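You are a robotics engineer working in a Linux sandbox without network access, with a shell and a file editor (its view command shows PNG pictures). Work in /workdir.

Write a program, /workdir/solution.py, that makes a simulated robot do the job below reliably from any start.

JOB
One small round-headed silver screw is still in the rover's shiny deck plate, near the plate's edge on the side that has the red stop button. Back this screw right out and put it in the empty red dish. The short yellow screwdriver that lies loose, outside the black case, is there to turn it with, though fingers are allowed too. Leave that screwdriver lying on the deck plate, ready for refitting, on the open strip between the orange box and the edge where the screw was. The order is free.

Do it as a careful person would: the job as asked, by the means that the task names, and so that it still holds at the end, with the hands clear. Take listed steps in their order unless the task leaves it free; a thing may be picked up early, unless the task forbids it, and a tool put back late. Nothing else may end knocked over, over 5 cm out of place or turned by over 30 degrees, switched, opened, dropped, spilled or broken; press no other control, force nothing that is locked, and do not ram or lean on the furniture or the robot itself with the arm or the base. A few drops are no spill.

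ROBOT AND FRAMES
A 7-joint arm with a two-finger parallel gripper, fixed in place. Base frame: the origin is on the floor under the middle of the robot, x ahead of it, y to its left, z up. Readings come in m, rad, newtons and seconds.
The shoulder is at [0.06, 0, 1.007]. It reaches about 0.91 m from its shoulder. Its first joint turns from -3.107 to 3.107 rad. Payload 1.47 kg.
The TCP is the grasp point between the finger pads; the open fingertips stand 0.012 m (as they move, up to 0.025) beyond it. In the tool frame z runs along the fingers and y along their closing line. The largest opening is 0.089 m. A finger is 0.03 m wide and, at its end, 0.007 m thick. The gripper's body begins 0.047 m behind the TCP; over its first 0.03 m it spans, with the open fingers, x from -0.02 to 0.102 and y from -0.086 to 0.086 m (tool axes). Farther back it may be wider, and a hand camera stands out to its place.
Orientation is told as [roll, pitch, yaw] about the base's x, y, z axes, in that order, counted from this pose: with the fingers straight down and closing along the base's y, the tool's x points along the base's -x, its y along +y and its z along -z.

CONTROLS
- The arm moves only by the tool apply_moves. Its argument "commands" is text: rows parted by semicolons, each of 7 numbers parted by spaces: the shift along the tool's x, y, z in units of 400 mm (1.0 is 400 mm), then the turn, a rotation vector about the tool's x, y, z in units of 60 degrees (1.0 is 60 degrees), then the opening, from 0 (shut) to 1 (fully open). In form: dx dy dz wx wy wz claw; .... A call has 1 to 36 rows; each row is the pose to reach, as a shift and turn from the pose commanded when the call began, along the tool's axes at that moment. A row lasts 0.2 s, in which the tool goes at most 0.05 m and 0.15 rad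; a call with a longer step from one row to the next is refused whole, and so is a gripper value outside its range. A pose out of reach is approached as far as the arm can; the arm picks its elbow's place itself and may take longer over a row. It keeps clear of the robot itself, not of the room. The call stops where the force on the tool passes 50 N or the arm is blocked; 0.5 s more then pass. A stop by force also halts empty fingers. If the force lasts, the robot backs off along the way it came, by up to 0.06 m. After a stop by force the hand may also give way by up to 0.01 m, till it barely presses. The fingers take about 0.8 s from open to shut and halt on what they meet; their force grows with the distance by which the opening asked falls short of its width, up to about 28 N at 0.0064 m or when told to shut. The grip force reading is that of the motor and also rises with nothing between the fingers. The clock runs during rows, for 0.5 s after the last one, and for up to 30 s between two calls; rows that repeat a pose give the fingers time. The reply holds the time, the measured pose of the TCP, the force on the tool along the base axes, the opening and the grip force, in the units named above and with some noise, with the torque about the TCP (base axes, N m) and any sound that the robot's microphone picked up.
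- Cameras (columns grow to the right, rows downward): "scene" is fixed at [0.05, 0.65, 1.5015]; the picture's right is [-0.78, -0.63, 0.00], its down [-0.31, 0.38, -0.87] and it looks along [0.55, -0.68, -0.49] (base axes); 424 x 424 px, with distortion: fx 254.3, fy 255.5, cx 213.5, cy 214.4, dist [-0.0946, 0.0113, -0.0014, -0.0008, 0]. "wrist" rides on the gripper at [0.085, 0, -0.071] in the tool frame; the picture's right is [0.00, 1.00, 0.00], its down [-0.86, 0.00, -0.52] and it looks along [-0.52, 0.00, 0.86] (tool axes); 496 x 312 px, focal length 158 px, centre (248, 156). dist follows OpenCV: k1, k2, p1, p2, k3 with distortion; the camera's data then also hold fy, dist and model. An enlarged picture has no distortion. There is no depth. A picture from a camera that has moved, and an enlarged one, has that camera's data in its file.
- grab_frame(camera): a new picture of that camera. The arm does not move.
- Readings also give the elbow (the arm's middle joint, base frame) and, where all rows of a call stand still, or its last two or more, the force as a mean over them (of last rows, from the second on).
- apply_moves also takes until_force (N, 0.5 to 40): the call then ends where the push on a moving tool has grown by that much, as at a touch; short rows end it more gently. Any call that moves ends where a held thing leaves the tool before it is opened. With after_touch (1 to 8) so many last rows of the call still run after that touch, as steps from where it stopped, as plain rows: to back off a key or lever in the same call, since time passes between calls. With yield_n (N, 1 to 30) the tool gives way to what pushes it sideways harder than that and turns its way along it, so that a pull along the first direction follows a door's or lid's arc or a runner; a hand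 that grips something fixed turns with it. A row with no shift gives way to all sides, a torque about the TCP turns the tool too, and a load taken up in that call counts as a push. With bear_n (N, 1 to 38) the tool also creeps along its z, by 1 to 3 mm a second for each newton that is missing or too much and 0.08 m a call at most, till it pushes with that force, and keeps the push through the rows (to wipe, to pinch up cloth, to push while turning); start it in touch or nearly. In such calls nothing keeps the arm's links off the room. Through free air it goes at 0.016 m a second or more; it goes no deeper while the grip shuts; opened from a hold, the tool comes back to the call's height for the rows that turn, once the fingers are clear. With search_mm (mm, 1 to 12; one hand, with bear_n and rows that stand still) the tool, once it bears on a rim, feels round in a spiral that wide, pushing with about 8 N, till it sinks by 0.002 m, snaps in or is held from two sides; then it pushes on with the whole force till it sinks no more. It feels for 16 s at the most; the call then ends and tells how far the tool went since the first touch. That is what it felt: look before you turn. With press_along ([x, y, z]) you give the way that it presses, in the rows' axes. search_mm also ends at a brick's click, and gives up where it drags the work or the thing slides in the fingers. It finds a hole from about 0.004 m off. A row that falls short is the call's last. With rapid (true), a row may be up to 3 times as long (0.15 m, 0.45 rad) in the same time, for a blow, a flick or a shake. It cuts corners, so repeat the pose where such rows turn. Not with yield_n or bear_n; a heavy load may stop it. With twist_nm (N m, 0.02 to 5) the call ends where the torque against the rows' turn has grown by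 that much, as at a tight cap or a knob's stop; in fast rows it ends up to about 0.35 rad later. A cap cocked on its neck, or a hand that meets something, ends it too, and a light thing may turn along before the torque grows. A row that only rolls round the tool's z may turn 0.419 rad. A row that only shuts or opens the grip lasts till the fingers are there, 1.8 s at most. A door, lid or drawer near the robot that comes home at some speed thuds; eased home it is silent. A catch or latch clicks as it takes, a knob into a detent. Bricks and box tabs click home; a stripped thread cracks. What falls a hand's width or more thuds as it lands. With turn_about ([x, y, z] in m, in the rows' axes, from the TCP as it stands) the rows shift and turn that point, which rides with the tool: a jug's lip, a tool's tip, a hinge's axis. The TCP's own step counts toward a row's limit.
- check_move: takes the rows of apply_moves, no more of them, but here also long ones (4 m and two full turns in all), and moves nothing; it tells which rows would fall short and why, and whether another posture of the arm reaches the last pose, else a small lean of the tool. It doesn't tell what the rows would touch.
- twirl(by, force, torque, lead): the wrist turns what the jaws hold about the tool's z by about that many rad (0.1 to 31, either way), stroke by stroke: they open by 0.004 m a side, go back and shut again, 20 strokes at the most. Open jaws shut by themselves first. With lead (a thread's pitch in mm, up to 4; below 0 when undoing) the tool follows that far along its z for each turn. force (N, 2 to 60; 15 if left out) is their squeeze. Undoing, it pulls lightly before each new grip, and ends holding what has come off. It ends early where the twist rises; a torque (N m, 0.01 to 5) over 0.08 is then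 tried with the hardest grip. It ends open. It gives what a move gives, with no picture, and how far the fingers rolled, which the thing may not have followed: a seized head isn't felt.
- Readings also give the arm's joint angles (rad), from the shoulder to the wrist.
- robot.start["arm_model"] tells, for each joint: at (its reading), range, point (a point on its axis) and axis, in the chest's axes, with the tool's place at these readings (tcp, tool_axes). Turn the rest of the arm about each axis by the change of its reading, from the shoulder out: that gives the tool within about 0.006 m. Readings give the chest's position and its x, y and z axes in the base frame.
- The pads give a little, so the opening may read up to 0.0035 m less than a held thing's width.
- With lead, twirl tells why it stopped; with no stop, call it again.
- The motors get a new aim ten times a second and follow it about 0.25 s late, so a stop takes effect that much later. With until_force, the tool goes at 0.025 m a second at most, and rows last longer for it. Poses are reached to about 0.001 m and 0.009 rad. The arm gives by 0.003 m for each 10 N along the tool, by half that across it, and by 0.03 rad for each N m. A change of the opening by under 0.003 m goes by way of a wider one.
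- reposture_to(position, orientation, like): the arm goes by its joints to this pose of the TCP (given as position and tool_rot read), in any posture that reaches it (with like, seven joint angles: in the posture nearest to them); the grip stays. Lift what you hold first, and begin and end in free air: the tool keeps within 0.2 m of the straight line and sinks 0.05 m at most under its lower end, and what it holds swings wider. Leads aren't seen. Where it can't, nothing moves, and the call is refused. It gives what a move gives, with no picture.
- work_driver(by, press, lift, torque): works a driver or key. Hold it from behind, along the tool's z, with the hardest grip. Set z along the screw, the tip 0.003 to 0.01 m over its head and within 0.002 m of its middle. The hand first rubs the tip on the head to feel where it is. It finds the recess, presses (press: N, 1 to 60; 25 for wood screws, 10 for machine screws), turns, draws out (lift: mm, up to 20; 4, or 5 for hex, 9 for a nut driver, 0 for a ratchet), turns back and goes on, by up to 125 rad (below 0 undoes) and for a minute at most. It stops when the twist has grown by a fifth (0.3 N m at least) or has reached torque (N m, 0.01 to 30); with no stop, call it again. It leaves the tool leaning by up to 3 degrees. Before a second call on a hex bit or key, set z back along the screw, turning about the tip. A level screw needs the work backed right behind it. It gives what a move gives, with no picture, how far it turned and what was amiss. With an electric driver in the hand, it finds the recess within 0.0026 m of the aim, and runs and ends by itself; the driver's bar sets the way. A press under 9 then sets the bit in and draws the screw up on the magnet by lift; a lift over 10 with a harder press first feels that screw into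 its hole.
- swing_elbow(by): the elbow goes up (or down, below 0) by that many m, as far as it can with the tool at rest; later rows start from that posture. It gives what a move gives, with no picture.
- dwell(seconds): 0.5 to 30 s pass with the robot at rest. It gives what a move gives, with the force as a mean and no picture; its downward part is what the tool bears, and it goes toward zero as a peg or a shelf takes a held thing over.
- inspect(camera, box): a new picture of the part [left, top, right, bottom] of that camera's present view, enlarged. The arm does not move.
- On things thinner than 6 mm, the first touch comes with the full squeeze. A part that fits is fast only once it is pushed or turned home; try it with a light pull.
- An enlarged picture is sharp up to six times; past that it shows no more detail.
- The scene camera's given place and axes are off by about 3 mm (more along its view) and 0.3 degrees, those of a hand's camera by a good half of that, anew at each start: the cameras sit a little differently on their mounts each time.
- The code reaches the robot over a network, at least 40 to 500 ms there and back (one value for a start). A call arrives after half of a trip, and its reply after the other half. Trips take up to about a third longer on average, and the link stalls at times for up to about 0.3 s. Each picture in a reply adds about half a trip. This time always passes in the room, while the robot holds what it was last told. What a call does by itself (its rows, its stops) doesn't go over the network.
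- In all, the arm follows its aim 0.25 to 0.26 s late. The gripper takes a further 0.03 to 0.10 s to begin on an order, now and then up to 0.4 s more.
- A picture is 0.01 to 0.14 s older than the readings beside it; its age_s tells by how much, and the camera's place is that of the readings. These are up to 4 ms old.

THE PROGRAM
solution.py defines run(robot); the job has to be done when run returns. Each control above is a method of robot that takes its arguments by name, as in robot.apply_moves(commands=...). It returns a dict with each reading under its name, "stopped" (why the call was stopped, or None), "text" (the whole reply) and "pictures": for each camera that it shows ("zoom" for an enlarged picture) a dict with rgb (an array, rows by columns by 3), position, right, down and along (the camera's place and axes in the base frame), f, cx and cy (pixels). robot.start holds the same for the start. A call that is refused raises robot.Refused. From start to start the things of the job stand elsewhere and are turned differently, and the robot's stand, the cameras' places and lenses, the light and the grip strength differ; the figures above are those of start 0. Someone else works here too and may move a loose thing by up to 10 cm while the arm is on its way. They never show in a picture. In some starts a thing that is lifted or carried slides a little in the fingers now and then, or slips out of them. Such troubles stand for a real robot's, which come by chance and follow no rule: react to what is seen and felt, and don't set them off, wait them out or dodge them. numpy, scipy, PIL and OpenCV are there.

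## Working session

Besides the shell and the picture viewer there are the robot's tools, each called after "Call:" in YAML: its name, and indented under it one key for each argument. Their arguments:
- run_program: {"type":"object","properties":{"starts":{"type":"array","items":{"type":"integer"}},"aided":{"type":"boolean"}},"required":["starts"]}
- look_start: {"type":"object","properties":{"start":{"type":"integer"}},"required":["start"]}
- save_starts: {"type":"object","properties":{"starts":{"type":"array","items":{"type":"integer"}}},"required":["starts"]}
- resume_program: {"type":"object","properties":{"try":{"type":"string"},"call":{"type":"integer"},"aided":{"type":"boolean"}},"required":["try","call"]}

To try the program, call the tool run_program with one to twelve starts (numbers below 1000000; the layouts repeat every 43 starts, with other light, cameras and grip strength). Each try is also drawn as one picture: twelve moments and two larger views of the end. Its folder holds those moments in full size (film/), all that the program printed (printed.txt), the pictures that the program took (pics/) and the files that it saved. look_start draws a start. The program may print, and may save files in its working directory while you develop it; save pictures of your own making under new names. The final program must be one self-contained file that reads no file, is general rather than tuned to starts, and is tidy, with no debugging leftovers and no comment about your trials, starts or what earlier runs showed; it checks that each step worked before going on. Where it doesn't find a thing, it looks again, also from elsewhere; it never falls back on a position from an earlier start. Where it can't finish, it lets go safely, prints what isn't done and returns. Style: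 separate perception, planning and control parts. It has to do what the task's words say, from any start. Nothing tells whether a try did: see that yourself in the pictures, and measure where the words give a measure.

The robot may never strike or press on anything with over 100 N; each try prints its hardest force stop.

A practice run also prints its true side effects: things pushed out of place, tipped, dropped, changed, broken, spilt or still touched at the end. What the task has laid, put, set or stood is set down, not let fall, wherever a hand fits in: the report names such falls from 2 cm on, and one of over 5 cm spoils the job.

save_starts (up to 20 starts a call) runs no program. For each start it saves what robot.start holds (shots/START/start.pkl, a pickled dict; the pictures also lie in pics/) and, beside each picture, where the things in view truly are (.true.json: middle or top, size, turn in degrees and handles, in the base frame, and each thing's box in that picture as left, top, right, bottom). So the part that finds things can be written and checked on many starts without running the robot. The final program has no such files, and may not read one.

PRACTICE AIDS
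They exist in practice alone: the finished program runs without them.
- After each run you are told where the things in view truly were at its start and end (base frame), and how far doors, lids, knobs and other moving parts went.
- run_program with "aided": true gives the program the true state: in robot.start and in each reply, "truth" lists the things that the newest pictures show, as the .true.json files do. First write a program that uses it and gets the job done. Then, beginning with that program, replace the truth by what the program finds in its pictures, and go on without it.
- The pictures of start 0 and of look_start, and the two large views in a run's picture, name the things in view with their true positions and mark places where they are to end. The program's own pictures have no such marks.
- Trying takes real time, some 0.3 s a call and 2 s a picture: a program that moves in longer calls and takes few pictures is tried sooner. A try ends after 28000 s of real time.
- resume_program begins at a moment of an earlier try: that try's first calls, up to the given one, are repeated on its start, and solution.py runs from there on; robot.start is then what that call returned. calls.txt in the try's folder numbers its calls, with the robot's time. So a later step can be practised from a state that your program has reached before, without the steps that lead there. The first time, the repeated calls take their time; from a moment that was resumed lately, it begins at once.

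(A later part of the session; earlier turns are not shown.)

```bash
cd /workdir && sed -n 300,580p src/p3_plan.py
```

```text
            if (heights.min() > min(heights[0], heights[-1]) - 0.03
                    and (free_room(space, way) >= np.minimum(room - 0.002, 0.028)).all()):
                ahead = far
                break
        stops.append(path[ahead])
        here = ahead
    return stops


def back_out(space, q, tries=24):
    """Postures that lead step by step from q out into the open.

    The hand is drawn back along its own axis and then up, in many ways at once; the best is taken.
    """
    kin, rng = space.kin, np.random.default_rng(0)
    handles = np.outer(rng.uniform(-0.16, 0, tries), EZ)[:, None]
    patience, drift = rng.uniform(0, 14, (tries, 1)), rng.normal(0, 0.3, (tries, 3))
    steps = [np.tile(q, (tries, 1))]
    for k in range(30):
        out = space.in_the_open(steps[-1])
        if out.sum() >= tries / 6:
            break
        at, behind = (kin.carry(steps[-1], kin.home.out(handles - back * EZ), ON_HAND)[0][:, 0] for back in (0, 1))
        onward = unit(space.rover.out(OPEN_AIR) - at) + 0.7 * EZ
        share = np.clip((patience - k) / 4, 0, 1)
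        stride = np.clip(space.clearance(steps[-1]), 0.02, 0.04)[:, None]
        targets = at + stride * unit(share * (behind - at) + (1 - share) * onward + drift)
        drawn = improve(space, Aims(handles, targets[:, None], np.eye(3)[None]), steps[-1], np.arange(tries),
                        steps[-1], 0.06, np.minimum(stride + 0.008, 0.045), 6)[0]
        steps.append(np.where(out[:, None], steps[-1], drawn))
    if len(steps) == 1:
        return steps[0][:1]
    ways, wanted = np.swapaxes(steps, 0, 1), np.minimum(free_room(space, q[None]), 0.02)
    costs = [(wanted - free_room(space, densely(way, 0.03))).max() + 0.001 * np.abs(np.diff(way, axis=0)).sum()
             for way in ways]
    return ways[np.argmin(costs + 0.02 * ~out - 0.3 * np.minimum(space.clearance(steps[-1]), 0.035))]


def connect(space, a, b, rounds=500):
    """A rough way from a to b, where two random trees grown from them meet; None if they do not."""
    rng, needed = np.random.default_rng(0), min(0.022, space.clearance([a, b]).min() - 0.004)

    def grow(tree, toward):
        nearest = tree[np.argmin(np.linalg.norm([branch[-1] - toward for branch in tree], axis=1))]
        way = densely([nearest[-1], toward], 0.04)[:50]
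        free = np.cumprod(space.clearance(way) > needed).sum()
        tree += [nearest + [q] for q in way[:free][:0:-8]]
        return nearest + [way[max(free - 1, 0)]]

    trees = [[[a]], [[b]]]
    for k in range(rounds):
        anywhere = space.within_limits(a + rng.uniform(0, 1) * (b - a) + rng.normal(0, 0.7, 7))
        first = grow(trees[k % 2], anywhere)
        second = grow(trees[1 - k % 2], first[-1])
        if np.allclose(first[-1], second[-1]):
            return np.array(first + second[-2::-1])[::-1 if k % 2 else 1]
    return None


def plan_path(space, now, goal):
    """Postures to go through from now to the goal, or None if no clear way is found."""
    straight, span = np.array([now, goal]), np.abs(goal - now).max()
    ends = free_room(space, straight)
    needed = np.minimum(ends - 0.004, np.clip(ends.min() - 0.004, 0.005, 0.012))

    def candidates():
        if span < 0.7:
            yield relax_path(space, straight, 12)
        out, back = back_out(space, now), back_out(space, goal)[::-1]
        middle = relax_path(space, np.array([out[-1], back[0]]), 30)
        if space.clearance(densely(middle)).min() < 0.02:
            rough = connect(space, out[-1], back[0])
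            middle = middle if rough is None else rough
        pieced = np.r_[out[:-1], middle, back[1:]]
        yield relax_path(space, pieced, 48)
        yield densely(pieced, 0.2)

    if span < longest_leg(ends) and (free_room(space, densely(straight)) >= np.minimum(ends - 0.002, 0.028)).all():
        return [goal]
    clear = (path for path in candidates() if (free_room(space, densely(path)) >= needed).all())
    return next((shorten(space, path) for path in clear), None)


def posture_near(space, tool, q):
    """The posture for this pose of the tool that is nearest to q and keeps room round the arm."""
    return adjust(space, Aims.poses(tool), q, space.arm_margins(), 0.01)


def reaches(space, q, tool):
    at = space.kin.tool(q)
    return np.linalg.norm(at.p - tool.p) < 0.002 and np.abs(at.R - tool.R).max() < 0.02


def plan_look(space, now, eye, target, offset=0.25):
    """Postures that bring the hand's camera near to eye, with the target in plain sight."""
    sight = unit(EYE.R[:, 2] - offset * EYE.R[:, 1])
    aims = Aims.of([(EYE.p, eye, 0.5), (EYE.p + np.linalg.norm(target - eye) * sight, target, 1.0)])
    found = find_postures(space, aims, now, 0.045, seeds=60, stay=0.008)
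    return [f.q for f in found if space.clearance(f.q) > 0.025][:4]


STROKE, SCREW_GRIP, SCREW_HOVER = 1.2, 0.0185, 0.06
SCREW_IN_HAND = np.array([[0, 0, SCREW_GRIP + z, r] for z, r in ((0.004, 0.0045), (0.012, 0.003), (0.019, 0.003))])


def plan_strokes(space, now, top):
    """Ways to undo the screw in strokes that touch nothing: (posture over it, axes for the grip).

    Both are for the beginning of a stroke. At the end of the arm's reach the hand leans a little.
    """
    up, margin = space.rover.R[:, 2], space.margins(0.025, -1)

    def aims(height, *axes):
        return Aims.of(*[[(height * EZ, top, 8.0), ((height - 0.1) * EZ, top + 0.1 * up, 3.0),
                          (height * EZ + 0.1 * EX, top + 0.1 * R[:, 0], 0.5)] for R in axes])

    sides = [axes_from(-up, space.rover.R @ side) for side in ring(1, 0, 36)]
    crowding = [max(space.hand_crowding(Pose(top + SCREW_GRIP * up, R @ turn(EZ, roll)), margin)
                    for roll in np.linspace(-0.5, 0.5, 9) * STROKE) for R in sides]
    roomy = np.argsort(crowding)[:10]
    sweep = np.outer(np.linspace(0.5, -0.5, 13) * STROKE, np.eye(7)[6])
    found = find_postures(space, aims(0.03, *[sides[k] for k in roomy]), now, space.arm_margins(), seeds=200)
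    ways = []
    for f in sorted(found, key=lambda f: f.cost + 4 * crowding[roomy[f.variant]]):
        spare = space.kin.limits[6, 1] - abs(f.q[6]) - STROKE / 2
        if len(ways) < 4 and spare > 0.3 and space.clearance(f.q + sweep, bulky_only=True).min() > 0.004:
            R = space.kin.tool(f.q + sweep[0]).R
            ways.append((adjust(space, aims(SCREW_HOVER, R), f.q + sweep[0], space.arm_margins(), 0.01), R))
    return ways


SCREW_MIDDLE = (SCREW_GRIP + SCREW_LENGTH / 2) * EZ
GENTLE_FALL, WORST_FALL = 0.018, 0.046


def drop_aims(dish, height, firmness):
    """The screw at this height in the dish, on its lower side; the jaws level, so that it comes free."""
    target = dish.out([*(-0.04 * dish.R[2, :2]), height])
    return Aims.of([(SCREW_MIDDLE, target, np.diag([0.6, 0.6, firmness]) @ dish.R.T),
                    (SCREW_MIDDLE + 0.1 * EY, target, np.diag([0, 0, 0.15])),
                    (SCREW_MIDDLE - 0.1 * EZ, target + 0.1 * EZ, 0.08)])


def screw_fall(dish, tool):
    """How far the held screw would fall from this pose; endless unless it lands well inside the dish."""
    falls = np.arange(0, 0.07, 0.001)
    way = dish.into(tool.out(SCREW_MIDDLE) - np.outer(falls, EZ))
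    hit = np.argmax(dish_distance(way) < 0.005)
    x, y, z = way[hit]
    lands = dish_distance(way[hit:hit + 1])[0] < 0.005 and z < 0.024 and np.hypot(x, y) < DISH_FOOT + 0.002
    return falls[hit] if lands else np.inf


def plan_lowering(space, over):
    """From a posture over the dish, the pose that brings the screw lowest into it, and the fall from there."""
    q, best = over, space.kin.tool(over)
    bulky_room = min(0.011, space.clearance(over, bulky_only=True)[0] - 0.001)
    for height in (0.044, 0.036, 0.028, 0.021, 0.017):
        q = adjust(space, drop_aims(space.dish, height, 2.0), q, space.margins(0.026, 0.01), 0.015)
        way = densely([over, q])
        if space.clearance(way).min() < 0.003 or space.clearance(way, bulky_only=True).min() < bulky_room:
            break
        if screw_fall(space.dish, space.kin.tool(q)) <= screw_fall(space.dish, best):
            best = space.kin.tool(q)
    return best, screw_fall(space.dish, best)


def plan_hover(space, now, seeds):
    """Postures over the dish's rim from which the screw can be lowered into it, the best first."""
    hovers = []
    for f in find_postures(space, drop_aims(space.dish, 0.022, 1.0), now, space.margins(0.026, 0.01), seeds, 0.002)[:14]:
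        q = adjust(space, drop_aims(space.dish, 0.052, 1.5), f.q, space.margins(0.028, 0.014), 0.02)
        jaw_tilt = abs(space.kin.tool(q).R[2, 1])
        if jaw_tilt < 0.87 and space.clearance(q) > 0.004 and space.clearance(q, bulky_only=True) > 0.011:
            fall = plan_lowering(space, q)[1]
            if fall < WORST_FALL:
                hovers.append((f.cost + max(fall - GENTLE_FALL, 0) ** 2 + (0.08 * max(jaw_tilt - 0.55, 0)) ** 2, q))
    return [q for _, q in sorted(hovers, key=lambda hover: hover[0])[:6]]


DRIVER_OPENING, RELEASE_OPENING, APPROACH = 0.036, 0.030, 0.05


def hand_on_driver(driver, facing, rake, lean):
    """The tool's pose for a grip across the handle, the fingertips just clear of the ground.

    facing: 1 with the camera toward the tip, -1 toward the butt. rake turns the hand about the
    closing line, lean about the screwdriver's axis.
    """
    R = turn(EX, lean) @ axes_from(-EZ, facing * EX) @ turn(EY, rake)
    corners = np.array([[x, y, 0] for x in (-0.013, 0.013) for y in (-0.022, 0.022)])
    depth = (HANDLE_RADIUS - 0.002 + (corners @ R[2]).min()) / -R[2, 2]
    return Pose(driver.out(-0.004 * EX - R[:, 2] * (FINGER_REACH - max(depth, 0.003))), driver.R @ R)


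def laying_poses(rover, held):
    """Poses of the tool that lay the held screwdriver along the strip, each with a cost."""
    options = []
    places = [(x, y, heading) for x, heading in ((0.010, np.pi), (-0.075, 0.0)) for y in (-0.008, -0.016, -0.024)]
    for x, y, heading in places + [(0.010, -0.005, np.pi + 0.35)]:
        lying = Pose(rover.out([x, y, HANDLE_RADIUS]), rover.R @ turn(EZ, heading))
        for lean in np.radians([-24, -16, -8, 0, 8, 16, 24]):
            R = lying.R @ turn(EX, lean) @ held.R.T
            awkward = [0.04 * np.arcsin(R[:, 1] @ rover.R[:, 2]), 0.3 * (y + 0.008), 0.06 * np.sin(heading)]
            options.append((Pose(lying.p - R @ held.p, R), np.dot(awkward, awkward)))
    return options


def ranked_by_room(space, options, margin):
    """Options (pose, cost) with the hand's lack of room added to the cost, the best first."""
    return sorted(((pose, cost + space.hand_crowding(pose, margin)) for pose, cost in options), key=lambda o: o[1])


def plan_approach(space, now, options, in_front):
    """Pairs (posture, pose): from the posture, at in_front(pose), the tool goes straight in to the pose."""
    pairs = []
    aims = Aims.poses(*[pose for pose, _ in options])
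    for f in find_postures(space, aims, now, space.arm_margins(), seeds=40 * len(options)):
        pose, cost = options[f.variant]
        if reaches(space, f.q, pose) and space.clearance(f.q, bulky_only=True) > 0.006:
            pairs.append((f.cost + cost, f.q, pose))
    approaches = []
    for _, q, pose in sorted(pairs, key=lambda pair: pair[0])[:4]:
        before = posture_near(space, in_front(pose), q)
        if space.clearance(densely([before, q]), bulky_only=True).min() > 0.004:
            approaches.append((before, pose))
    return approaches


def plan_lift(space, tool):
    """The pose just over this one in which the hand and what it holds have the most room."""
    shifts = np.r_[ring(0, 0.03, 1), ring(0.015, 0.03), ring(0.02, 0.015)]
    return min((tool.shifted(shift) for shift in shifts),
               key=lambda pose: space.hand_crowding(pose, space.margins(0.03, 0.02)))


def plan_laying(space, now, held):
    """Approaches to poses that lay the held screwdriver on the strip."""
    options = ranked_by_room(space, laying_poses(space.rover, held), space.margins(0.022, 0.0))
    for some in (options[:6], options[6:18]):
        approaches = plan_approach(space, now, some, lambda pose: plan_lift(space, pose))
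        if approaches:
            return approaches
    return []


def plan_pick(space, now, driver):
    """Approaches to grips on the screwdriver, if possible such that it can also be laid on the strip."""
    margin = space.margins(0.022, 0.002)
    options = []
    for facing in (1, -1):
        for rake in np.radians([0, 15, -15, 30, -30, 42, -42, 55, -55]):
            held = hand_on_driver(driver, facing, rake, 0).relative(driver)
            laying = ranked_by_room(space, laying_poses(space.rover, held), margin)[0][1]
            options += [(hand_on_driver(driver, facing, rake, lean), laying + (0.015 * rake) ** 2 + (0.05 * lean) ** 2)
                        for lean in np.radians([0, 9, -9, 20, -20])]
    options = ranked_by_room(space, options, margin)
    others = []
    for some in (options[:4], options[4:12], options[12:24]):
        approaches = plan_approach(space, now, some, lambda pose: pose.shifted(-APPROACH * pose.R[:, 2]))
        for k, (q, grip) in enumerate(approaches):
            if plan_laying(space, q, grip.relative(driver)):
                return approaches[k:]
        others += approaches
    return others


def plan_setting_down(space, now, up):
    """Postures over a free part of the table, with this direction of the tool frame upward."""
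    spots = space.rover.out([[x, y, 0] for x in (-0.07, -0.02, 0.03) for y in (-0.3, -0.24, -0.18)])
    spots[:, 2] = TABLE_Z + 0.07
    aims = Aims.of(*[[(np.zeros(3), spot, 2.0), (0.1 * up, spot + 0.1 * EZ, 2.0)] for spot in spots])
    found = find_postures(space, aims, now, 0.04, seeds=180)
    crowding = [space.hand_crowding(space.kin.tool(f.q).shifted(-0.02 * EZ), space.margins(0.02, 0.02)) for f in found]
    return [found[k].q for k in np.argsort(crowding, kind="stable") if space.clearance(found[k].q) > 0.015][:4]
```

```bash
cd /workdir && cat src/p4_control.py
```

```text
# ======================================================================================
# Control
# ======================================================================================

SCREW_OPENING, DROP_OPENING = 0.02, 0.018

# Where the hand's camera looks from and what it looks at, in the rover's frame.
BUTTON_LOOKS = ([0.06, -0.14, 0.25], [0.0, -0.17, 0.24], [0.12, -0.12, 0.28])
SCREW_LOOKS = ([-0.01, -0.13, 0.21], [-0.13, -0.13, 0.21], [-0.07, -0.17, 0.2], [-0.03, -0.1, 0.25],
               [-0.12, -0.1, 0.25])
DECK_LOOKS = (([-0.02, -0.16, 0.22], [-0.02, -0.01, 0.0]), ([-0.13, -0.12, 0.2], [-0.02, -0.01, 0.0]),
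              ([0.08, -0.14, 0.22], [-0.02, -0.01, 0.0]))
TABLE_LOOKS = (([-0.05, -0.33, -0.03], [-0.05, -0.14, -0.32]), ([-0.03, -0.25, -0.14], [-0.15, -0.02, -0.32]),
               ([-0.08, -0.25, -0.15], [0.1, -0.1, -0.3]), ([-0.42, -0.1, 0.05], [-0.33, 0.05, -0.33]),
               ([0.0, -0.2, -0.21], [-0.25, 0.05, -0.31]), ([-0.3, -0.38, 0.05], [-0.4, -0.25, -0.32]),
               ([0.2, -0.42, 0.05], [0.3, -0.27, -0.3]))


class Trouble(Exception):
    """A step did not work."""


@dataclass
class Load:
    """A thing in the fingers, told in the tool's frame; the z of its pose is its upper side."""
    pose: Pose
    spheres: np.ndarray
    least_width: float


class Arm:
    """The robot's controls in terms of poses, with the latest readings."""

    def __init__(self, robot):
        self.robot, self.kin, self.opening = robot, Kinematics(robot.start), FULL_OPENING
        self.note(robot.start)

    def note(self, reply, aimed=None):
        self.q, self.width = np.array(reply["joint angles"]), reply["width"]
        self.force = np.array(reply.get("mean force", reply["wrist_force"]))
        self.stopped = reply["stopped"]
        self.at = Pose(np.array(reply["position"]),
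                       Rotation.from_euler("xyz", reply["tool_rot"]).as_matrix() @ FINGERS_DOWN)
        self.aimed = self.at if self.stopped or aimed is None else aimed

    def follow(self, rows, **options):
        """Run rows of (pose, opening). True if they ran to their end."""
        lines = []
        for pose, opening in rows:
            step = self.aimed.relative(pose)
            spin = Rotation.from_matrix(step.R).as_rotvec(degrees=True)
            lines.append(" ".join(f"{n:.6f}" for n in (*step.p / 0.4, *spin / 60, opening / FULL_OPENING)))
        try:
            self.note(self.robot.apply_moves(commands="; ".join(lines), **options), rows[-1][0])
        except self.robot.Refused as refusal:
            raise Trouble(f"the arm refused a move: {refusal}")
        self.opening = rows[-1][1]
        return not self.stopped

    def glide(self, pose, step=0.015, hold=0, **options):
        """Go straight to a pose near by. True if nothing stopped the hand."""
        start, change = self.aimed, self.aimed.relative(pose)
        spin = Rotation.from_matrix(change.R).as_rotvec()
        count = int(min(30, 1 + max(np.linalg.norm(change.p) / step, np.linalg.norm(spin) / 0.13)))
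        rows = [(start.carrying(Pose(t * change.p, Rotation.from_rotvec(t * spin).as_matrix())), self.opening)
                for t in np.linspace(0, 1, count + 1)[1:]]
        return self.follow(rows + rows[-1:] * hold, **options)

    def settle(self, pose, **options):
        """Go to a pose in free air, and take out what the arm's give has left over."""
        if not self.glide(pose, **options):
            return False
        self.aimed = self.at
        return self.glide(pose, hold=2)

    def grip(self, opening):
        self.follow([(self.aimed, opening)] * 3)

    def rest(self):
        self.note(self.robot.dwell(seconds=0.5), self.aimed)

    def swing(self, q, halvings=2):
        """Go straight by the joints to the posture q; where that is refused, in shorter legs."""
        pose = self.kin.tool(q)
        try:
            self.note(self.robot.reposture_to(
                position=pose.p.tolist(), like=q.tolist(),
                orientation=Rotation.from_matrix(pose.R @ FINGERS_DOWN).as_euler("xyz").tolist()), pose)
        except self.robot.Refused:
            if halvings:
                self.swing((self.q + q) / 2, halvings - 1)
                self.swing(q, halvings - 1)
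            else:
                self.glide(pose, until_force=8)
        if self.stopped:
            raise Trouble(f"the arm was stopped: {self.stopped}")

    def hand(self):
        spheres = hand_spheres(self.width)
        return np.c_[self.at.out(spheres[:, :3]), spheres[:, 3]]

    def look(self, camera="wrist"):
        return View(self.robot.grab_frame(camera=camera)["pictures"][camera], self.hand())

    def look_closely(self, point, span):
        """An enlarged picture from the hand's camera that shows about this span round a point."""
        lens = self.robot.start["pictures"]["wrist"]
        size = np.array(lens["rgb"].shape[1::-1], float)
        local = EYE.into(self.at.into(point))
        depth = max(local[2], 0.01)
        half = size / 2 * np.clip(lens["f"] * span / depth / size[1], 1 / 6, 0.9)
        middle = np.clip([lens["cx"], lens["cy"]] + lens["f"] * local[:2] / depth, half, size - half)
        reply = self.robot.inspect(camera="wrist", box=np.r_[middle - half, middle + half].tolist())
        return View(reply["pictures"]["zoom"], self.hand())


class Job:
    """The steps of the job, with what is known of the things so far."""

    def __init__(self, robot):
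        self.arm = Arm(robot)
        self.start_views = [View(robot.start["pictures"][name], self.arm.hand()) for name in ("scene", "wrist")]
        self.rover = self.driver = self.load = None
        self.dish, self.trail = DishTracker(), []

    # ---- moving and watching ----

    def space(self, width=None, with_driver=True, floor=TABLE_Z):
        return Space(self.arm.kin, self.rover, width or max(self.arm.width, 0.01), self.dish.pose,
                     driver_spheres(self.driver) if with_driver and self.driver is not None else None,
                     self.load and self.load.spheres, floor)

    def check_load(self):
        if self.load is not None and self.arm.width < self.load.least_width:
            self.load = None
            raise Trouble("it slipped out of the fingers")

    def travel(self, space, goals, changed=lambda: False):
        """Go to the first of the goal postures that has a clear way, and return its index.

        changed is asked after each leg; if it says yes, the move is broken off and None returned.
        Where the arm ends a leg in another posture than the planned one, the rest is planned anew.
        """
        arm = self.arm
        for index, goal in enumerate(goals):
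            for _ in range(4):
                stops = plan_path(space, arm.q, goal)
                if stops is None and self.retrace(space):
                    stops = plan_path(space, arm.q, goal)
                if stops is None:
                    break
                for q in stops:
                    self.trail.append(arm.q)
                    arm.swing(q)
                    self.check_load()
                    if changed():
                        return None
                    if q is not stops[-1] and np.abs(arm.q - q).max() > 0.2:
                        break
                else:
                    return index
        raise Trouble("there is no clear way for the arm")

    def retrace(self, space):
        """Go back the way the arm came till it is in the open. True if it moved."""
        length = len(self.trail)
        while self.trail and not space.in_the_open(self.arm.q[None])[0]:
            self.arm.swing(self.trail.pop())
        return len(self.trail) < length

    def look_from(self, eye, target):
        """Aim the hand's camera; both places are told in the rover's frame. True if it got there."""
        space = self.space(floor=TABLE_Z + DISH_HEIGHT)
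        try:
            self.travel(space, plan_look(space, self.arm.q, self.rover.out(eye), self.rover.out(target)))
        except Trouble:
            return False
        self.arm.rest()
        return True

    def watch(self, view=None):
        """Note where a view, or else a new one from the hand, shows the loose things."""
        view = view or self.arm.look()
        self.dish.take(view, self.rover)
        if self.load is None or self.load.spheres is SCREW_IN_HAND:
            self.driver = see_loose_driver(view, self.rover) or self.driver
        print("DBG watch", self.dish.pose and (self.rover.into(self.dish.pose.p), self.dish.pose.R[2, 2]), self.dish.sure, len(self.dish.views), self.driver and (self.rover.into(self.driver.out([0.045, 0, 0])), self.rover.relative(self.driver).R[:2, 0]))

    def search(self, looks, found):
        """Look from one place after another till something is found."""
        for eye, target in looks:
            if not found() and self.look_from(eye, target):
                self.watch()

    def let_go(self):
        """Set what the fingers hold down on the table."""
        arm = self.arm
        if self.load is None:
            return
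        space = self.space()
        self.travel(space, plan_setting_down(space, arm.q, self.load.pose.R[:, 2]))
        above = arm.aimed
        arm.glide(above.shifted(-0.075 * EZ), step=0.0025, until_force=2.5)
        arm.glide(arm.aimed.shifted(0.001 * EZ))
        arm.grip(arm.width + 0.012)
        self.load = None
        arm.glide(above)

    # ---- the rover ----

    def find_rover(self):
        arm, views = self.arm, self.start_views
        for roll in (0.8, -1.6, None):
            self.rover, score = see_rover(views, arm.kin.points[0])
            if score > 0.4:
                break
            if roll is None:
                raise Trouble("the rover was not found")
            arm.glide(Pose(arm.aimed.p + 0.05 * EZ, arm.aimed.R @ turn(EZ, roll * -np.sign(arm.q[6]))))
            views = [arm.look("scene"), arm.look()]
        arm.grip(SCREW_OPENING)
        for eye in BUTTON_LOOKS:
            if self.look_from(eye, BUTTON):
                view = arm.look_closely(self.rover.out(BUTTON), 0.16)
                ray = see_button(view, self.rover)
                if ray is not None:
                    break
        else:
            raise Trouble("the stop button was not found")
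        button = self.rover.out(BUTTON)
        self.rover = self.rover.shifted(view.on_plane(ray, button) - button)
        self.rover = rover_through(self.find_screw(), view.eye.p, ray)
        for view in views:
            self.watch(view)

    def find_screw(self):
        """The top of the screw's head, from sightings that agree."""
        sightings, near = [], Pose(self.rover.out(SCREW_TOP), self.rover.R)
        for eye in SCREW_LOOKS:
            if not self.look_from(eye, SCREW_TOP):
                continue
            view = self.arm.look_closely(near.p, 0.06)
            sighting = view.eye.p, see_screw_heads(view, near, 0.022)
            for earlier in sightings:
                top = match_screw(earlier, sighting, self.rover)
                if top is not None:
                    return top
            sightings.append(sighting)
        raise Trouble("the screw was not found")

    # ---- the screw ----

    def move_screw(self):
        self.search(TABLE_LOOKS, lambda: self.dish.sure)
        if self.dish.pose is None:
            raise Trouble("the dish was not found")
        for tries_left in (2, 1, 0):
            try:
                self.unscrew()
                break
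            except Trouble:
                self.arm.grip(SCREW_OPENING)
                self.arm.glide(self.arm.aimed.shifted(0.03 * self.rover.R[:, 2]), step=0.005)
                if not tries_left:
                    raise
                self.rover = self.rover.shifted(self.find_screw() - self.rover.out(SCREW_TOP))
        self.put_screw_in_dish()
        self.confirm_screw_in_dish()

    def line_up_on_screw(self):
        """Bring the hand over the screw. Returns the tool's poses for the first grip and over it."""
        arm, up = self.arm, self.rover.R[:, 2]
        top = self.rover.out(SCREW_TOP)
        space = self.space(SCREW_OPENING)
        ways = plan_strokes(space, arm.q, top)
        R = ways[self.travel(space, [q for q, _ in ways])][1]
        hover, points, tools = arm.aimed, [], []
        for roll in (-STROKE, 0):
            arm.glide(Pose(hover.p, hover.R @ turn(EZ, roll)), hold=1)
            view = arm.look_closely(top, 0.03)
            heads = see_screw_heads(view, Pose(top, self.rover.R), 0.007)
            if heads:
                points.append(view.on_plane(heads[0][0], top, up))
                tools.append(arm.at)
        if len(points) == 2:
            top = axis_from_turned_sightings(points, tools, up)
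        arm.grip(0.0)

        def over(height):
            return Pose(top - height * R[:, 2], R)

        arm.settle(over(FINGER_REACH + 0.006))
        if arm.glide(over(FINGER_REACH - 0.007), step=0.0007, until_force=2.5):
            arm.glide(over(FINGER_REACH + 0.006))
            raise Trouble("the fingertips did not meet the screw")
        top = top + up * (np.dot(arm.at.p - top, up) - SHUT_REACH)
        arm.glide(over(FINGER_REACH + 0.003))
        arm.grip(SCREW_OPENING)
        self.rover = self.rover.shifted(top - self.rover.out(SCREW_TOP))
        return over(SCREW_GRIP), hover

    def unscrew(self):
        """Turn the screw with the fingers, stroke by stroke, till a light pull lifts it out."""
        grip, hover = self.line_up_on_screw()
        arm, up = self.arm, self.rover.R[:, 2]
        arm.settle(grip.shifted(0.0095 * up))
        if not arm.glide(grip, step=0.002, until_force=5):
            raise Trouble("the fingers met something beside the screw")
        arm.grip(SCREW_OPENING)
        unloaded = arm.force

        def turned(share, lift):
            return Pose(grip.p + lift * up, grip.R @ turn(EZ, -share * STROKE))

        def holds_back():
            if abs(arm.width - SCREW_HEAD) > 0.002:
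                raise Trouble("the fingers are not on the screw's head")
            print("DBG", (arm.force - unloaded).round(2), arm.width, grip.into(arm.at.p).round(4))
            return abs(np.dot(arm.force - unloaded, up)) > 0.8

        for _ in range(60):
            if not arm.follow([(turned(t, 0.0015 * t), 0.0) for t in (0, 0, 1 / 3, 2 / 3, 1, 1, 1, 1)]):
                raise Trouble("a stroke was stopped")
            if not holds_back():
                arm.glide(turned(1, 0.004), hold=3)
                if not holds_back():
                    arm.glide(turned(1, 0.014), step=0.004)
                    arm.glide(Pose(hover.p, hover.R @ turn(EZ, -STROKE)))
                    self.load = Load(Pose(SCREW_MIDDLE, FINGERS_DOWN), SCREW_IN_HAND, 0.002)
                    return self.check_load()
            grip = grip.shifted(SCREW_PITCH * STROKE / (2 * np.pi) * up)
            arm.follow([(turned(t, 0), SCREW_OPENING) for t in (1, 1, 1, 2 / 3, 1 / 3, 0)])
        raise Trouble("the screw did not come free")

    def hover_over_dish(self, tolerance):
        """Bring the screw over the dish. False if the dish turns out to be elsewhere."""
        arm = self.arm
        self.search(TABLE_LOOKS, lambda: self.dish.pose is not None)
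        planned = self.dish.pose
        if planned is None:
            raise Trouble("the dish was not found")

        def moved(by):
            if np.linalg.norm(arm.at.p - planned.p) < 0.3:
                self.watch()
            return self.dish.pose is None or np.linalg.norm(
                self.dish.pose.out(DISH_HEIGHT * EZ) - planned.out(DISH_HEIGHT * EZ)) > by

        space = self.space(DROP_OPENING)
        near = np.linalg.norm(arm.at.p - planned.p) < 0.13
        goals = (plan_hover(space, arm.q, 0) if near else []) or plan_hover(space, arm.q, 600)
        if not goals:
            raise Trouble("the hand cannot reach into the dish")
        if self.travel(space, goals, lambda: moved(tolerance + 0.01)) is None:
            return False
        arm.rest()
        return not moved(tolerance)

    def put_screw_in_dish(self):
        arm = self.arm
        for attempt in range(10):
            if not self.hover_over_dish(0.005 + 0.001 * attempt):
                continue
            hover = arm.aimed
            if not arm.glide(plan_lowering(self.space(DROP_OPENING), arm.q)[0], step=0.004, until_force=2.5):
                arm.glide(arm.aimed.shifted(0.003 * EZ))
            self.check_load()
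            self.watch()
            print("DBG drop", self.dish.pose and (self.dish.pose.into(arm.at.out(SCREW_MIDDLE)), screw_fall(self.dish.pose, arm.at)))
            if self.dish.pose is not None and screw_fall(self.dish.pose, arm.at) < WORST_FALL:
                arm.grip(DROP_OPENING)
                arm.glide(hover, step=0.008)
                arm.grip(0.0)
                if arm.width < self.load.least_width:
                    self.load = None
                    return arm.grip(DROP_OPENING)
            arm.glide(hover, step=0.008)
        raise Trouble("the hand did not get into the dish")

    def confirm_screw_in_dish(self):
        dish = self.dish.pose
        for look in (None, *TABLE_LOOKS[:4]):
            if look is None or self.look_from(look[0], self.rover.into(dish.p)):
                if see_screw_in_dish(self.arm.look_closely(dish.p, 0.15), dish):
                    return
        print("The screw was let go in the dish, but it could not be seen there.")

    # ---- the screwdriver ----

    def move_driver(self):
        trouble = Trouble("it did not stay in place")
        for _ in range(8):
            on_deck = self.rover.into(self.arm.at.p)[2] > 0
            self.search(DECK_LOOKS + TABLE_LOOKS if on_deck else TABLE_LOOKS + DECK_LOOKS,
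                        lambda: self.driver is not None)
            if self.driver is None:
                raise Trouble("it was not found")
            if lies_on_strip(self.rover, self.driver):
                return
            try:
                self.pick_driver()
                self.lay_driver()
            except Trouble as latest:
                print("DBG trouble", latest)
                trouble = latest
                self.let_go()
                self.arm.grip(DRIVER_OPENING)
                self.driver = see_loose_driver(self.arm.look(), self.rover)
        raise trouble

    def pick_driver(self):
        """Grip the screwdriver across its handle and lift it."""
        arm, planned = self.arm, self.driver

        def moved():
            if np.linalg.norm(arm.at.p - planned.p) < 0.2:
                self.driver = see_loose_driver(arm.look(), self.rover) or self.driver
            return planned.distance(self.driver) > 0.015

        approaches = plan_pick(self.space(DRIVER_OPENING, with_driver=False), arm.q, planned)
        taken = self.travel(self.space(DRIVER_OPENING), [q for q, _ in approaches], moved)
        if taken is None:
            raise Trouble("it was moved")
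        arm.grip(DRIVER_OPENING)
        above, grip_on_driver = arm.aimed, planned.relative(approaches[taken][1])
        for height in (0.035, 0.025):
            grip = self.driver.carrying(grip_on_driver)
            arm.settle(grip.shifted(-height * grip.R[:, 2]), until_force=4)
            seen = see_loose_driver(arm.look(), self.rover)
            if seen is None or planned.distance(seen) > 0.02:
                arm.glide(above)
                raise Trouble("it was moved")
            self.driver = seen
        grip = self.driver.carrying(grip_on_driver)
        if not arm.glide(grip, step=0.003, until_force=3):
            arm.glide(arm.aimed.shifted(0.0015 * EZ))
        if np.linalg.norm(arm.at.p - grip.p) < 0.006:
            arm.grip(0.0)
        if abs(arm.width - 2 * HANDLE_RADIUS) > 0.004:
            arm.grip(DRIVER_OPENING)
            arm.glide(above, step=0.008)
            raise Trouble("the fingers did not close on its handle")
        held = arm.at.relative(self.driver)
        held.p[1] = 0
        self.load, self.driver = Load(held, driver_spheres(held), 0.012), None
        self.note_slide()
        arm.glide(plan_lift(self.space(), arm.aimed), step=0.006)
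        self.check_load()

    def note_slide(self):
        """Look at how the screwdriver sits in the fingers. True if it has slid."""
        slide = see_slide(self.arm.look(), self.arm.at.carrying(self.load.pose))
        print("DBG slide", slide, self.load.pose.p, self.arm.width)
        if abs(slide) > 0.007:
            held = self.load.pose.carrying(Pose(slide * EX, np.eye(3)))
            self.load = Load(held, driver_spheres(held), self.load.least_width)
        return abs(slide) > 0.007

    def lay_driver(self):
        """Lay the held screwdriver on the strip, by touch, and take the hand away."""
        arm, up = self.arm, self.rover.R[:, 2]
        for _ in range(3):
            space = self.space(RELEASE_OPENING)
            approaches = plan_laying(space, arm.q, self.load.pose)
            pose = approaches[self.travel(space, [q for q, _ in approaches])][1]
            arm.rest()
            if not self.note_slide():
                break
        arm.glide(pose.shifted(0.012 * up), step=0.005, until_force=3)
        for _ in range(3):
            self.check_load()
            arm.glide(pose.shifted(-0.006 * up), step=0.001, until_force=2)
            if np.dot(arm.at.p - pose.p, up) < 0.004:
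                break
        print("DBG laid", self.rover.R.T @ (arm.at.p - pose.p), self.rover.R.T @ pose.R[:, 2])
        if np.dot(arm.at.p - pose.p, up) > 0.012:
            arm.glide(arm.aimed.shifted(0.01 * up), step=0.005)
            raise Trouble("something is in the way on the deck")
        arm.glide(arm.aimed.shifted(0.001 * up))
        arm.grip(RELEASE_OPENING)
        self.load, self.driver = None, arm.at.carrying(self.load.pose)
        arm.glide(arm.aimed.shifted(-0.025 * pose.R[:, 2]), step=0.005)
        self.withdraw()
        self.driver = see_loose_driver(arm.look(), self.rover)

    def withdraw(self):
        """Take the hand clear of everything."""
        return any(self.look_from(*look) for look in DECK_LOOKS)


def attempt(step, otherwise):
    """Run a step; if it does not work, say what is left undone. True if it worked."""
    try:
        step()
    except Trouble as trouble:
        print(f"Not done: {otherwise} ({trouble}).")
        return False
    return True


def run(robot):
    job = Job(robot)
    if not attempt(job.find_rover, "neither the screw nor the screwdriver has been moved"):
        return
    for step, otherwise in ((job.move_screw, "the screw is not in the dish"),
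                            (job.move_driver, "the screwdriver is not on the strip")):
        if not attempt(step, otherwise) and not attempt(job.let_go, "the fingers still hold it"):
            return
    if not job.space().in_the_open(job.arm.q[None])[0]:
        job.withdraw()
```

```bash
cd /workdir && cat dev/dbg.py; cat runs/020_start0/log.txt | cut -c1-220 | head -80
```

```text
# ---- development only ----
np.set_printoptions(precision=4, suppress=True, linewidth=200)
_run = run
def run(robot):
    import time, traceback, builtins
    global print
    logf=open('log.txt','w')
    def print(*a,**k):
        builtins.print(*a,file=logf,flush=True,**k)
        t=str(a[0]) if a else ''
        if not t.startswith(('  ','>>','<<','DBG')): builtins.print(*a,**k)
    class Spy:
        def __init__(s): s.start=robot.start; s.Refused=robot.Refused; s.n=0; s.truth={}; s.rov=None; s.show(robot.start)
        def show(s,r):
            out=[]
            for t in r.get('truth',[]):
                if t['name']=='rover deck' and s.rov is None:
                    s.rov=rover_pose(t['top'][0],t['top'][1],np.radians(t['yaw'])); s.rov.p[2]=t['top'][2]; s.yaw=t['yaw']
            for t in r.get('truth',[]):
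                if t['name'] in('deck screw','red parts dish','short cross screwdriver','rover deck','computer mouse') and s.rov is not None:
                    c=np.array(t.get('centre',t.get('top'))); key=(tuple(c),t.get('yaw'),t.get('tilt'))
                    if s.truth.get(t['name'])!=key:
                        s.truth[t['name']]=key; out.append('%s %s yaw %.0f tilt %s'%(t['name'][:10],s.rov.into(c).round(3),(t['yaw']-s.yaw+180)%360-180,t.get('tilt')))
            if out: print('      TRUE',' | '.join(out))
        def __getattr__(s,name):
            f=getattr(robot,name)
            def g(**kw):
                try: r=f(**kw)
                except robot.Refused as e:
                    print('   REFUSED',name,e,np.round(kw.get('like',0),2)); raise
                s.n+=1
                if 'position' in r:
                    extra=''
                    if name=='reposture_to': dq=np.abs(np.array(r['joint angles'])-kw['like']).max(); extra='dq %.2f'%dq+(' like %s'%np.round(kw['like'],2) if dq>0.1 else '')
                    p=np.array(r['position'])
                    if s.rov is not None: p=s.rov.into(p)
                    print('  #%d %s t=%.1f'%(s.n,name[:5],r['time']),p,'q',np.round(r['joint angles'],2),'F',r['wrist_force'],'w',r['width'],extra,(r['stopped'] or '')[:70], [x for x in r['text'].split('\n') if 'sound' in x or 'heard' in x or 'micro' in x] or '')
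                else:
                    print('  #%d %s'%(s.n,name[:7]))
                s.show(r)
                return r
            return g
    for cls in (Job,):
      for nm in [n for n in vars(cls) if n[0]!='_' and callable(getattr(cls,n)) and n not in('space','travel','check_load','watch','search','note_slide')]:
        def wrap(f,nm=nm):
            def g(self,*a,**k):
                print('>>',nm,*[x for x in a if isinstance(x,(list,tuple,str,float,int))]); r=f(self,*a,**k)
                if nm=='look_from' and not r: print('look failed',*a)
                if nm in('find_rover','line_up_on_screw'): print('<<',nm,'rover',self.rover.p,np.degrees(np.arctan2(self.rover.R[1,0],self.rover.R[0,0])),'screw top',self.rover.out(SCREW_TOP))
                return r
            return g
        if not hasattr(cls,'_wrapped'): setattr(cls,nm,wrap(getattr(cls,nm)))
      cls._wrapped=True
    if not hasattr(Trouble,'_w'):
        Trouble._w=True
        def ini(self,*a): Exception.__init__(self,*a); print('trouble:',*[str(x)[:90] for x in a]) if 'stay in place' not in str(a) else None
        Trouble.__init__=ini
    try: _run(Spy())
    except Exception: print('CRASH',traceback.format_exc())
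      TRUE red parts  [ 0.085 -0.079 -0.29 ] yaw -121 tilt 0 | short cros [-0.035 -0.209 -0.303] yaw 17 tilt 0 | rover deck [0. 0. 0.] yaw 0 tilt None
>> find_rover
  #1 apply t=4.0 [-0.1375 -0.4242  0.2312] q [ 1.04 -0.41 -0.25  1.43 -0.12  2.11 -2.39] F [0.3, 0.3, 0.4] w 0.0195   
>> look_from [0.06, -0.14, 0.25]
  #2 repos t=7.3 [ 0.1275 -0.071   0.197 ] q [ 0.4   0.09 -0.77  1.36  0.43  1.23 -2.32] F [-0.8, -0.5, -0.9] w 0.0195 dq 0.02  
  #3 dwell t=8.7 [ 0.1278 -0.0711  0.1971] q [ 0.4   0.09 -0.77  1.36  0.43  1.23 -2.32] F [-0.3, -0.4, -0.1] w 0.0195   
  #4 inspect
>> find_screw
>> look_from [-0.01, -0.13, 0.21]
  #5 repos t=11.2 [ 0.0178 -0.0859  0.114 ] q [ 0.35  0.14 -0.69  1.51  0.84  1.42 -2.18] F [0.1, 0.6, -0.6] w 0.0195 dq 0.02  
  #6 dwell t=12.6 [ 0.0187 -0.0861  0.1135] q [ 0.35  0.14 -0.69  1.51  0.84  1.42 -2.18] F [0.1, 0.8, -0.6] w 0.0195   
  #7 inspect
      TRUE deck screw [-0.073 -0.051  0.002] yaw 0 tilt 5
>> look_from [-0.13, -0.13, 0.21]
  #8 repos t=16.6 [-0.0539 -0.0758  0.1496] q [ 0.57  0.26 -0.61  1.13  0.23  1.5  -1.98] F [0.0, 0.4, -0.3] w 0.0195 dq 0.09  
  #9 dwell t=18.0 [-0.0539 -0.0759  0.1497] q [ 0.58  0.26 -0.61  1.13  0.23  1.5  -1.98] F [-0.1, -0.3, -0.1] w 0.0195   
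  #10 inspect
DBG watch (array([ 0.0893, -0.0708, -0.3097]), np.float64(1.0)) True 1 (array([-0.0361, -0.206 , -0.3031]), array([0.9544, 0.2933]))
DBG watch (array([ 0.091 , -0.0794, -0.3093]), np.float64(1.0)) True 1 (array([-0.0334, -0.2106, -0.3027]), array([0.9574, 0.2834]))
<< find_rover rover [0.7171 0.0298 1.0678] -90.17754686051623 screw top [0.6665 0.1018 1.0838]
>> move_screw
>> unscrew
>> line_up_on_screw
  #11 repos t=25.6 [-0.0948 -0.0618  0.1035] q [-0.12  0.6   0.65  0.7  -0.32  1.79 -1.55] F [0.1, 0.8, 0.1] w 0.0195 dq 0.02  
  #12 repos t=26.8 [-0.0726 -0.05    0.0735] q [-0.12  0.66  0.62  0.67 -0.33  1.81 -1.55] F [-0.5, 0.4, 0.5] w 0.0195 dq 0.05  
      TRUE computer m [-0.112  0.079 -0.311] yaw -16 tilt 0
  #13 apply t=29.9 [-0.0727 -0.0505  0.072 ] q [-0.19  0.67  0.77  0.71 -0.42  1.8  -2.71] F [0.6, 0.2, -0.5] w 0.0195   
  #14 inspect
  #15 apply t=33.8 [-0.0721 -0.0494  0.0718] q [-0.12  0.64  0.58  0.7  -0.3   1.78 -1.56] F [-0.5, -0.3, -0.1] w 0.0195   
  #16 inspect
  #17 apply t=36.4 [-0.0722 -0.0494  0.0721] q [-0.12  0.64  0.58  0.7  -0.3   1.78 -1.56] F [-0.4, 0.1, 0.1] w 0.0001   
  #18 apply t=37.9 [-0.0724 -0.0498  0.0439] q [-0.2   0.6   0.65  0.89 -0.3   1.68 -1.53] F [0.0, -0.1, -1.0] w 0.0001   
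  #19 apply t=39.4 [-0.0719 -0.0494  0.0436] q [-0.21  0.6   0.65  0.9  -0.3   1.67 -1.53] F [-0.1, -0.4, 0.1] w 0.0001   
  #20 apply t=43.0 [-0.0722 -0.0495  0.0372] q [-0.22  0.58  0.65  0.94 -0.3   1.65 -1.53] F [-0.1, -0.5, 0.9] w 0.0001  stopped in row 13: the force on the tool changed by as much as was ask 
  #21 apply t=44.2 [-0.0731 -0.0498  0.0406] q [-0.21  0.6   0.65  0.9  -0.3   1.67 -1.53] F [0.6, -0.4, 0.6] w 0.0001   
  #22 apply t=46.2 [-0.0731 -0.0497  0.0404] q [-0.21  0.6   0.65  0.9  -0.3   1.67 -1.53] F [-0.2, -0.5, 0.1] w 0.0201   
<< line_up_on_screw rover [0.7164 0.0297 1.0682] -90.17754686051623 screw top [0.6658 0.1017 1.0842]
  #23 apply t=47.3 [-0.0731 -0.0497  0.0404] q [-0.21  0.6   0.65  0.9  -0.3   1.67 -1.53] F [0.0, -0.1, -0.2] w 0.0201   
  #24 apply t=48.8 [-0.0731 -0.0495  0.0415] q [-0.21  0.59  0.65  0.91 -0.3   1.66 -1.53] F [-1.1, 0.4, -0.3] w 0.0201   
  #25 apply t=50.7 [-0.073  -0.0496  0.0314] q [-0.23  0.58  0.65  0.97 -0.29  1.62 -1.53] F [0.9, -0.4, -0.3] w 0.0201   
  #26 apply t=52.2 [-0.0732 -0.0497  0.0315] q [-0.22  0.58  0.65  0.97 -0.29  1.62 -1.53] F [-0.6, 0.2, -0.4] w 0.0201   
  #27 apply t=55.2 [-0.0731 -0.0502  0.0316] q [-0.3   0.62  0.82  0.95 -0.4   1.66 -2.69] F [-2.0, -0.2, -2.2] w 0.0091   
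      TRUE deck screw [-0.073 -0.051  0.002] yaw 69 tilt 5
DBG [-1.05  0.14 -2.67] 0.0091 [ 0.0004 -0.0005  0.    ]
  #28 apply t=57.4 [-0.0728 -0.0502  0.032 ] q [-0.21  0.57  0.61  0.96 -0.26  1.62 -1.54] F [-0.3, 0.9, -0.4] w 0.0202   
  #29 apply t=60.3 [-0.0731 -0.05    0.0321] q [-0.3   0.64  0.84  0.93 -0.42  1.67 -2.68] F [-1.5, 0.1, -3.9] w 0.0094   
      TRUE deck screw [-0.073 -0.051  0.002] yaw 138 tilt 5
DBG [-0.74  0.77 -3.86] 0.0094 [ 0.0004 -0.0003 -0.0003]
  #30 apply t=62.5 [-0.0731 -0.0494  0.0324] q [-0.21  0.58  0.63  0.96 -0.28  1.63 -1.53] F [0.2, 0.2, 1.4] w 0.0197   
  #31 apply t=65.4 [-0.0731 -0.0498  0.0324] q [-0.29  0.62  0.8   0.95 -0.38  1.66 -2.69] F [-1.4, 0.3, -4.1] w 0.0091   
      TRUE deck screw [-0.073 -0.051  0.002] yaw -154 tilt 5
DBG [-1.1   0.16 -3.24] 0.0091 [ 0.0004 -0.0001 -0.0004]
  #32 apply t=67.5 [-0.0735 -0.05    0.0331] q [-0.22  0.59  0.66  0.94 -0.3   1.64 -1.52] F [-0.1, -1.1, 0.7] w 0.0196   
  #33 apply t=70.4 [-0.0733 -0.0497  0.0326] q [-0.3   0.63  0.83  0.94 -0.4   1.66 -2.68] F [-0.7, 0.0, -2.6] w 0.0091   
      TRUE deck screw [-0.073 -0.051  0.002] yaw -87 tilt 5
DBG [-0.67  0.81 -2.2 ] 0.0091 [ 0.0005 -0.     -0.0005]
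  #34 apply t=72.5 [-0.0729 -0.0496  0.0316] q [-0.21  0.57  0.62  0.96 -0.27  1.63 -1.54] F [-0.6, -1.1, -0.1] w 0.0196   
  #35 apply t=75.5 [-0.0734 -0.0501  0.0326] q [-0.29  0.61  0.79  0.96 -0.38  1.65 -2.69] F [-0.5, 0.2, -3.4] w 0.0089   
      TRUE deck screw [-0.073 -0.051  0.002] yaw -22 tilt 5
DBG [-1.24  0.38 -3.08] 0.0089 [ 0.0007 -0.0004 -0.0003]
  #36 apply t=77.8 [-0.0728 -0.049   0.033 ] q [-0.21  0.58  0.64  0.95 -0.29  1.64 -1.53] F [0.0, 0.2, -0.1] w 0.0196   
  #37 apply t=80.7 [-0.0732 -0.0495  0.0329] q [-0.29  0.62  0.81  0.94 -0.39  1.66 -2.69] F [-0.7, 0.0, -0.7] w 0.0089   
      TRUE deck screw [-0.073 -0.051  0.003] yaw 47 tilt 5
DBG [-0.5   0.4  -0.51] 0.0089 [ 0.0004  0.0002 -0.0005]
  #38 apply t=82.4 [-0.0732 -0.0495  0.033 ] q [-0.29  0.62  0.81  0.94 -0.39  1.66 -2.69] F [0.8, 1.7, -10.7] w 0.0089   
DBG [ 0.4   1.32 -7.57] 0.0089 [ 0.0004  0.0002 -0.0006]
  #39 apply t=84.6 [-0.0732 -0.0501  0.0334] q [-0.19  0.58  0.6   0.94 -0.26  1.64 -1.54] F [-0.1, -1.4, -0.1] w 0.0197   
      TRUE deck screw [-0.073 -0.051  0.003] yaw 48 tilt 5
  #40 apply t=87.6 [-0.0732 -0.0497  0.0333] q [-0.3   0.62  0.83  0.95 -0.4   1.66 -2.68] F [-1.5, -0.1, -3.2] w 0.0086   
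      TRUE deck screw [-0.073 -0.051  0.003] yaw 117 tilt 5
DBG [-1.04  0.42 -2.18] 0.0086 [ 0.0004  0.     -0.0007]
  #41 apply t=89.8 [-0.0734 -0.0497  0.0336] q [-0.2   0.58  0.62  0.94 -0.28  1.64 -1.54] F [-0.8, -0.3, -0.1] w 0.0197   
  #42 apply t=92.8 [-0.0734 -0.0499  0.0336] q [-0.27  0.62  0.78  0.93 -0.38  1.67 -2.69] F [-2.7, 1.3, -2.9] w 0.0087   
      TRUE deck screw [-0.073 -0.051  0.003] yaw -171 tilt 5
DBG [-2.29  0.81 -1.44] 0.0087 [ 0.0007 -0.0001 -0.0009]
  #43 apply t=95.0 [-0.0736 -0.0498  0.0334] q [-0.21  0.59  0.65  0.94 -0.29  1.64 -1.53] F [0.9, 1.1, 0.4] w 0.0197   
  #44 apply t=97.7 [-0.0733 -0.0502  0.0335] q [-0.29  0.63  0.82  0.93 -0.4   1.67 -2.7 ] F [-3.2, 1.1, 0.1] w 0.0087   
      TRUE deck screw [-0.073 -0.051  0.003] yaw -98 tilt 5
DBG [-2.47  1.38 -0.21] 0.0087 [ 0.0007 -0.0004 -0.0006]
  #45 apply t=99.4 [-0.0734 -0.0501  0.0336] q [-0.28  0.63  0.81  0.92 -0.4   1.68 -2.7 ] F [-3.1, 1.6, -2.2] w 0.0087   
```

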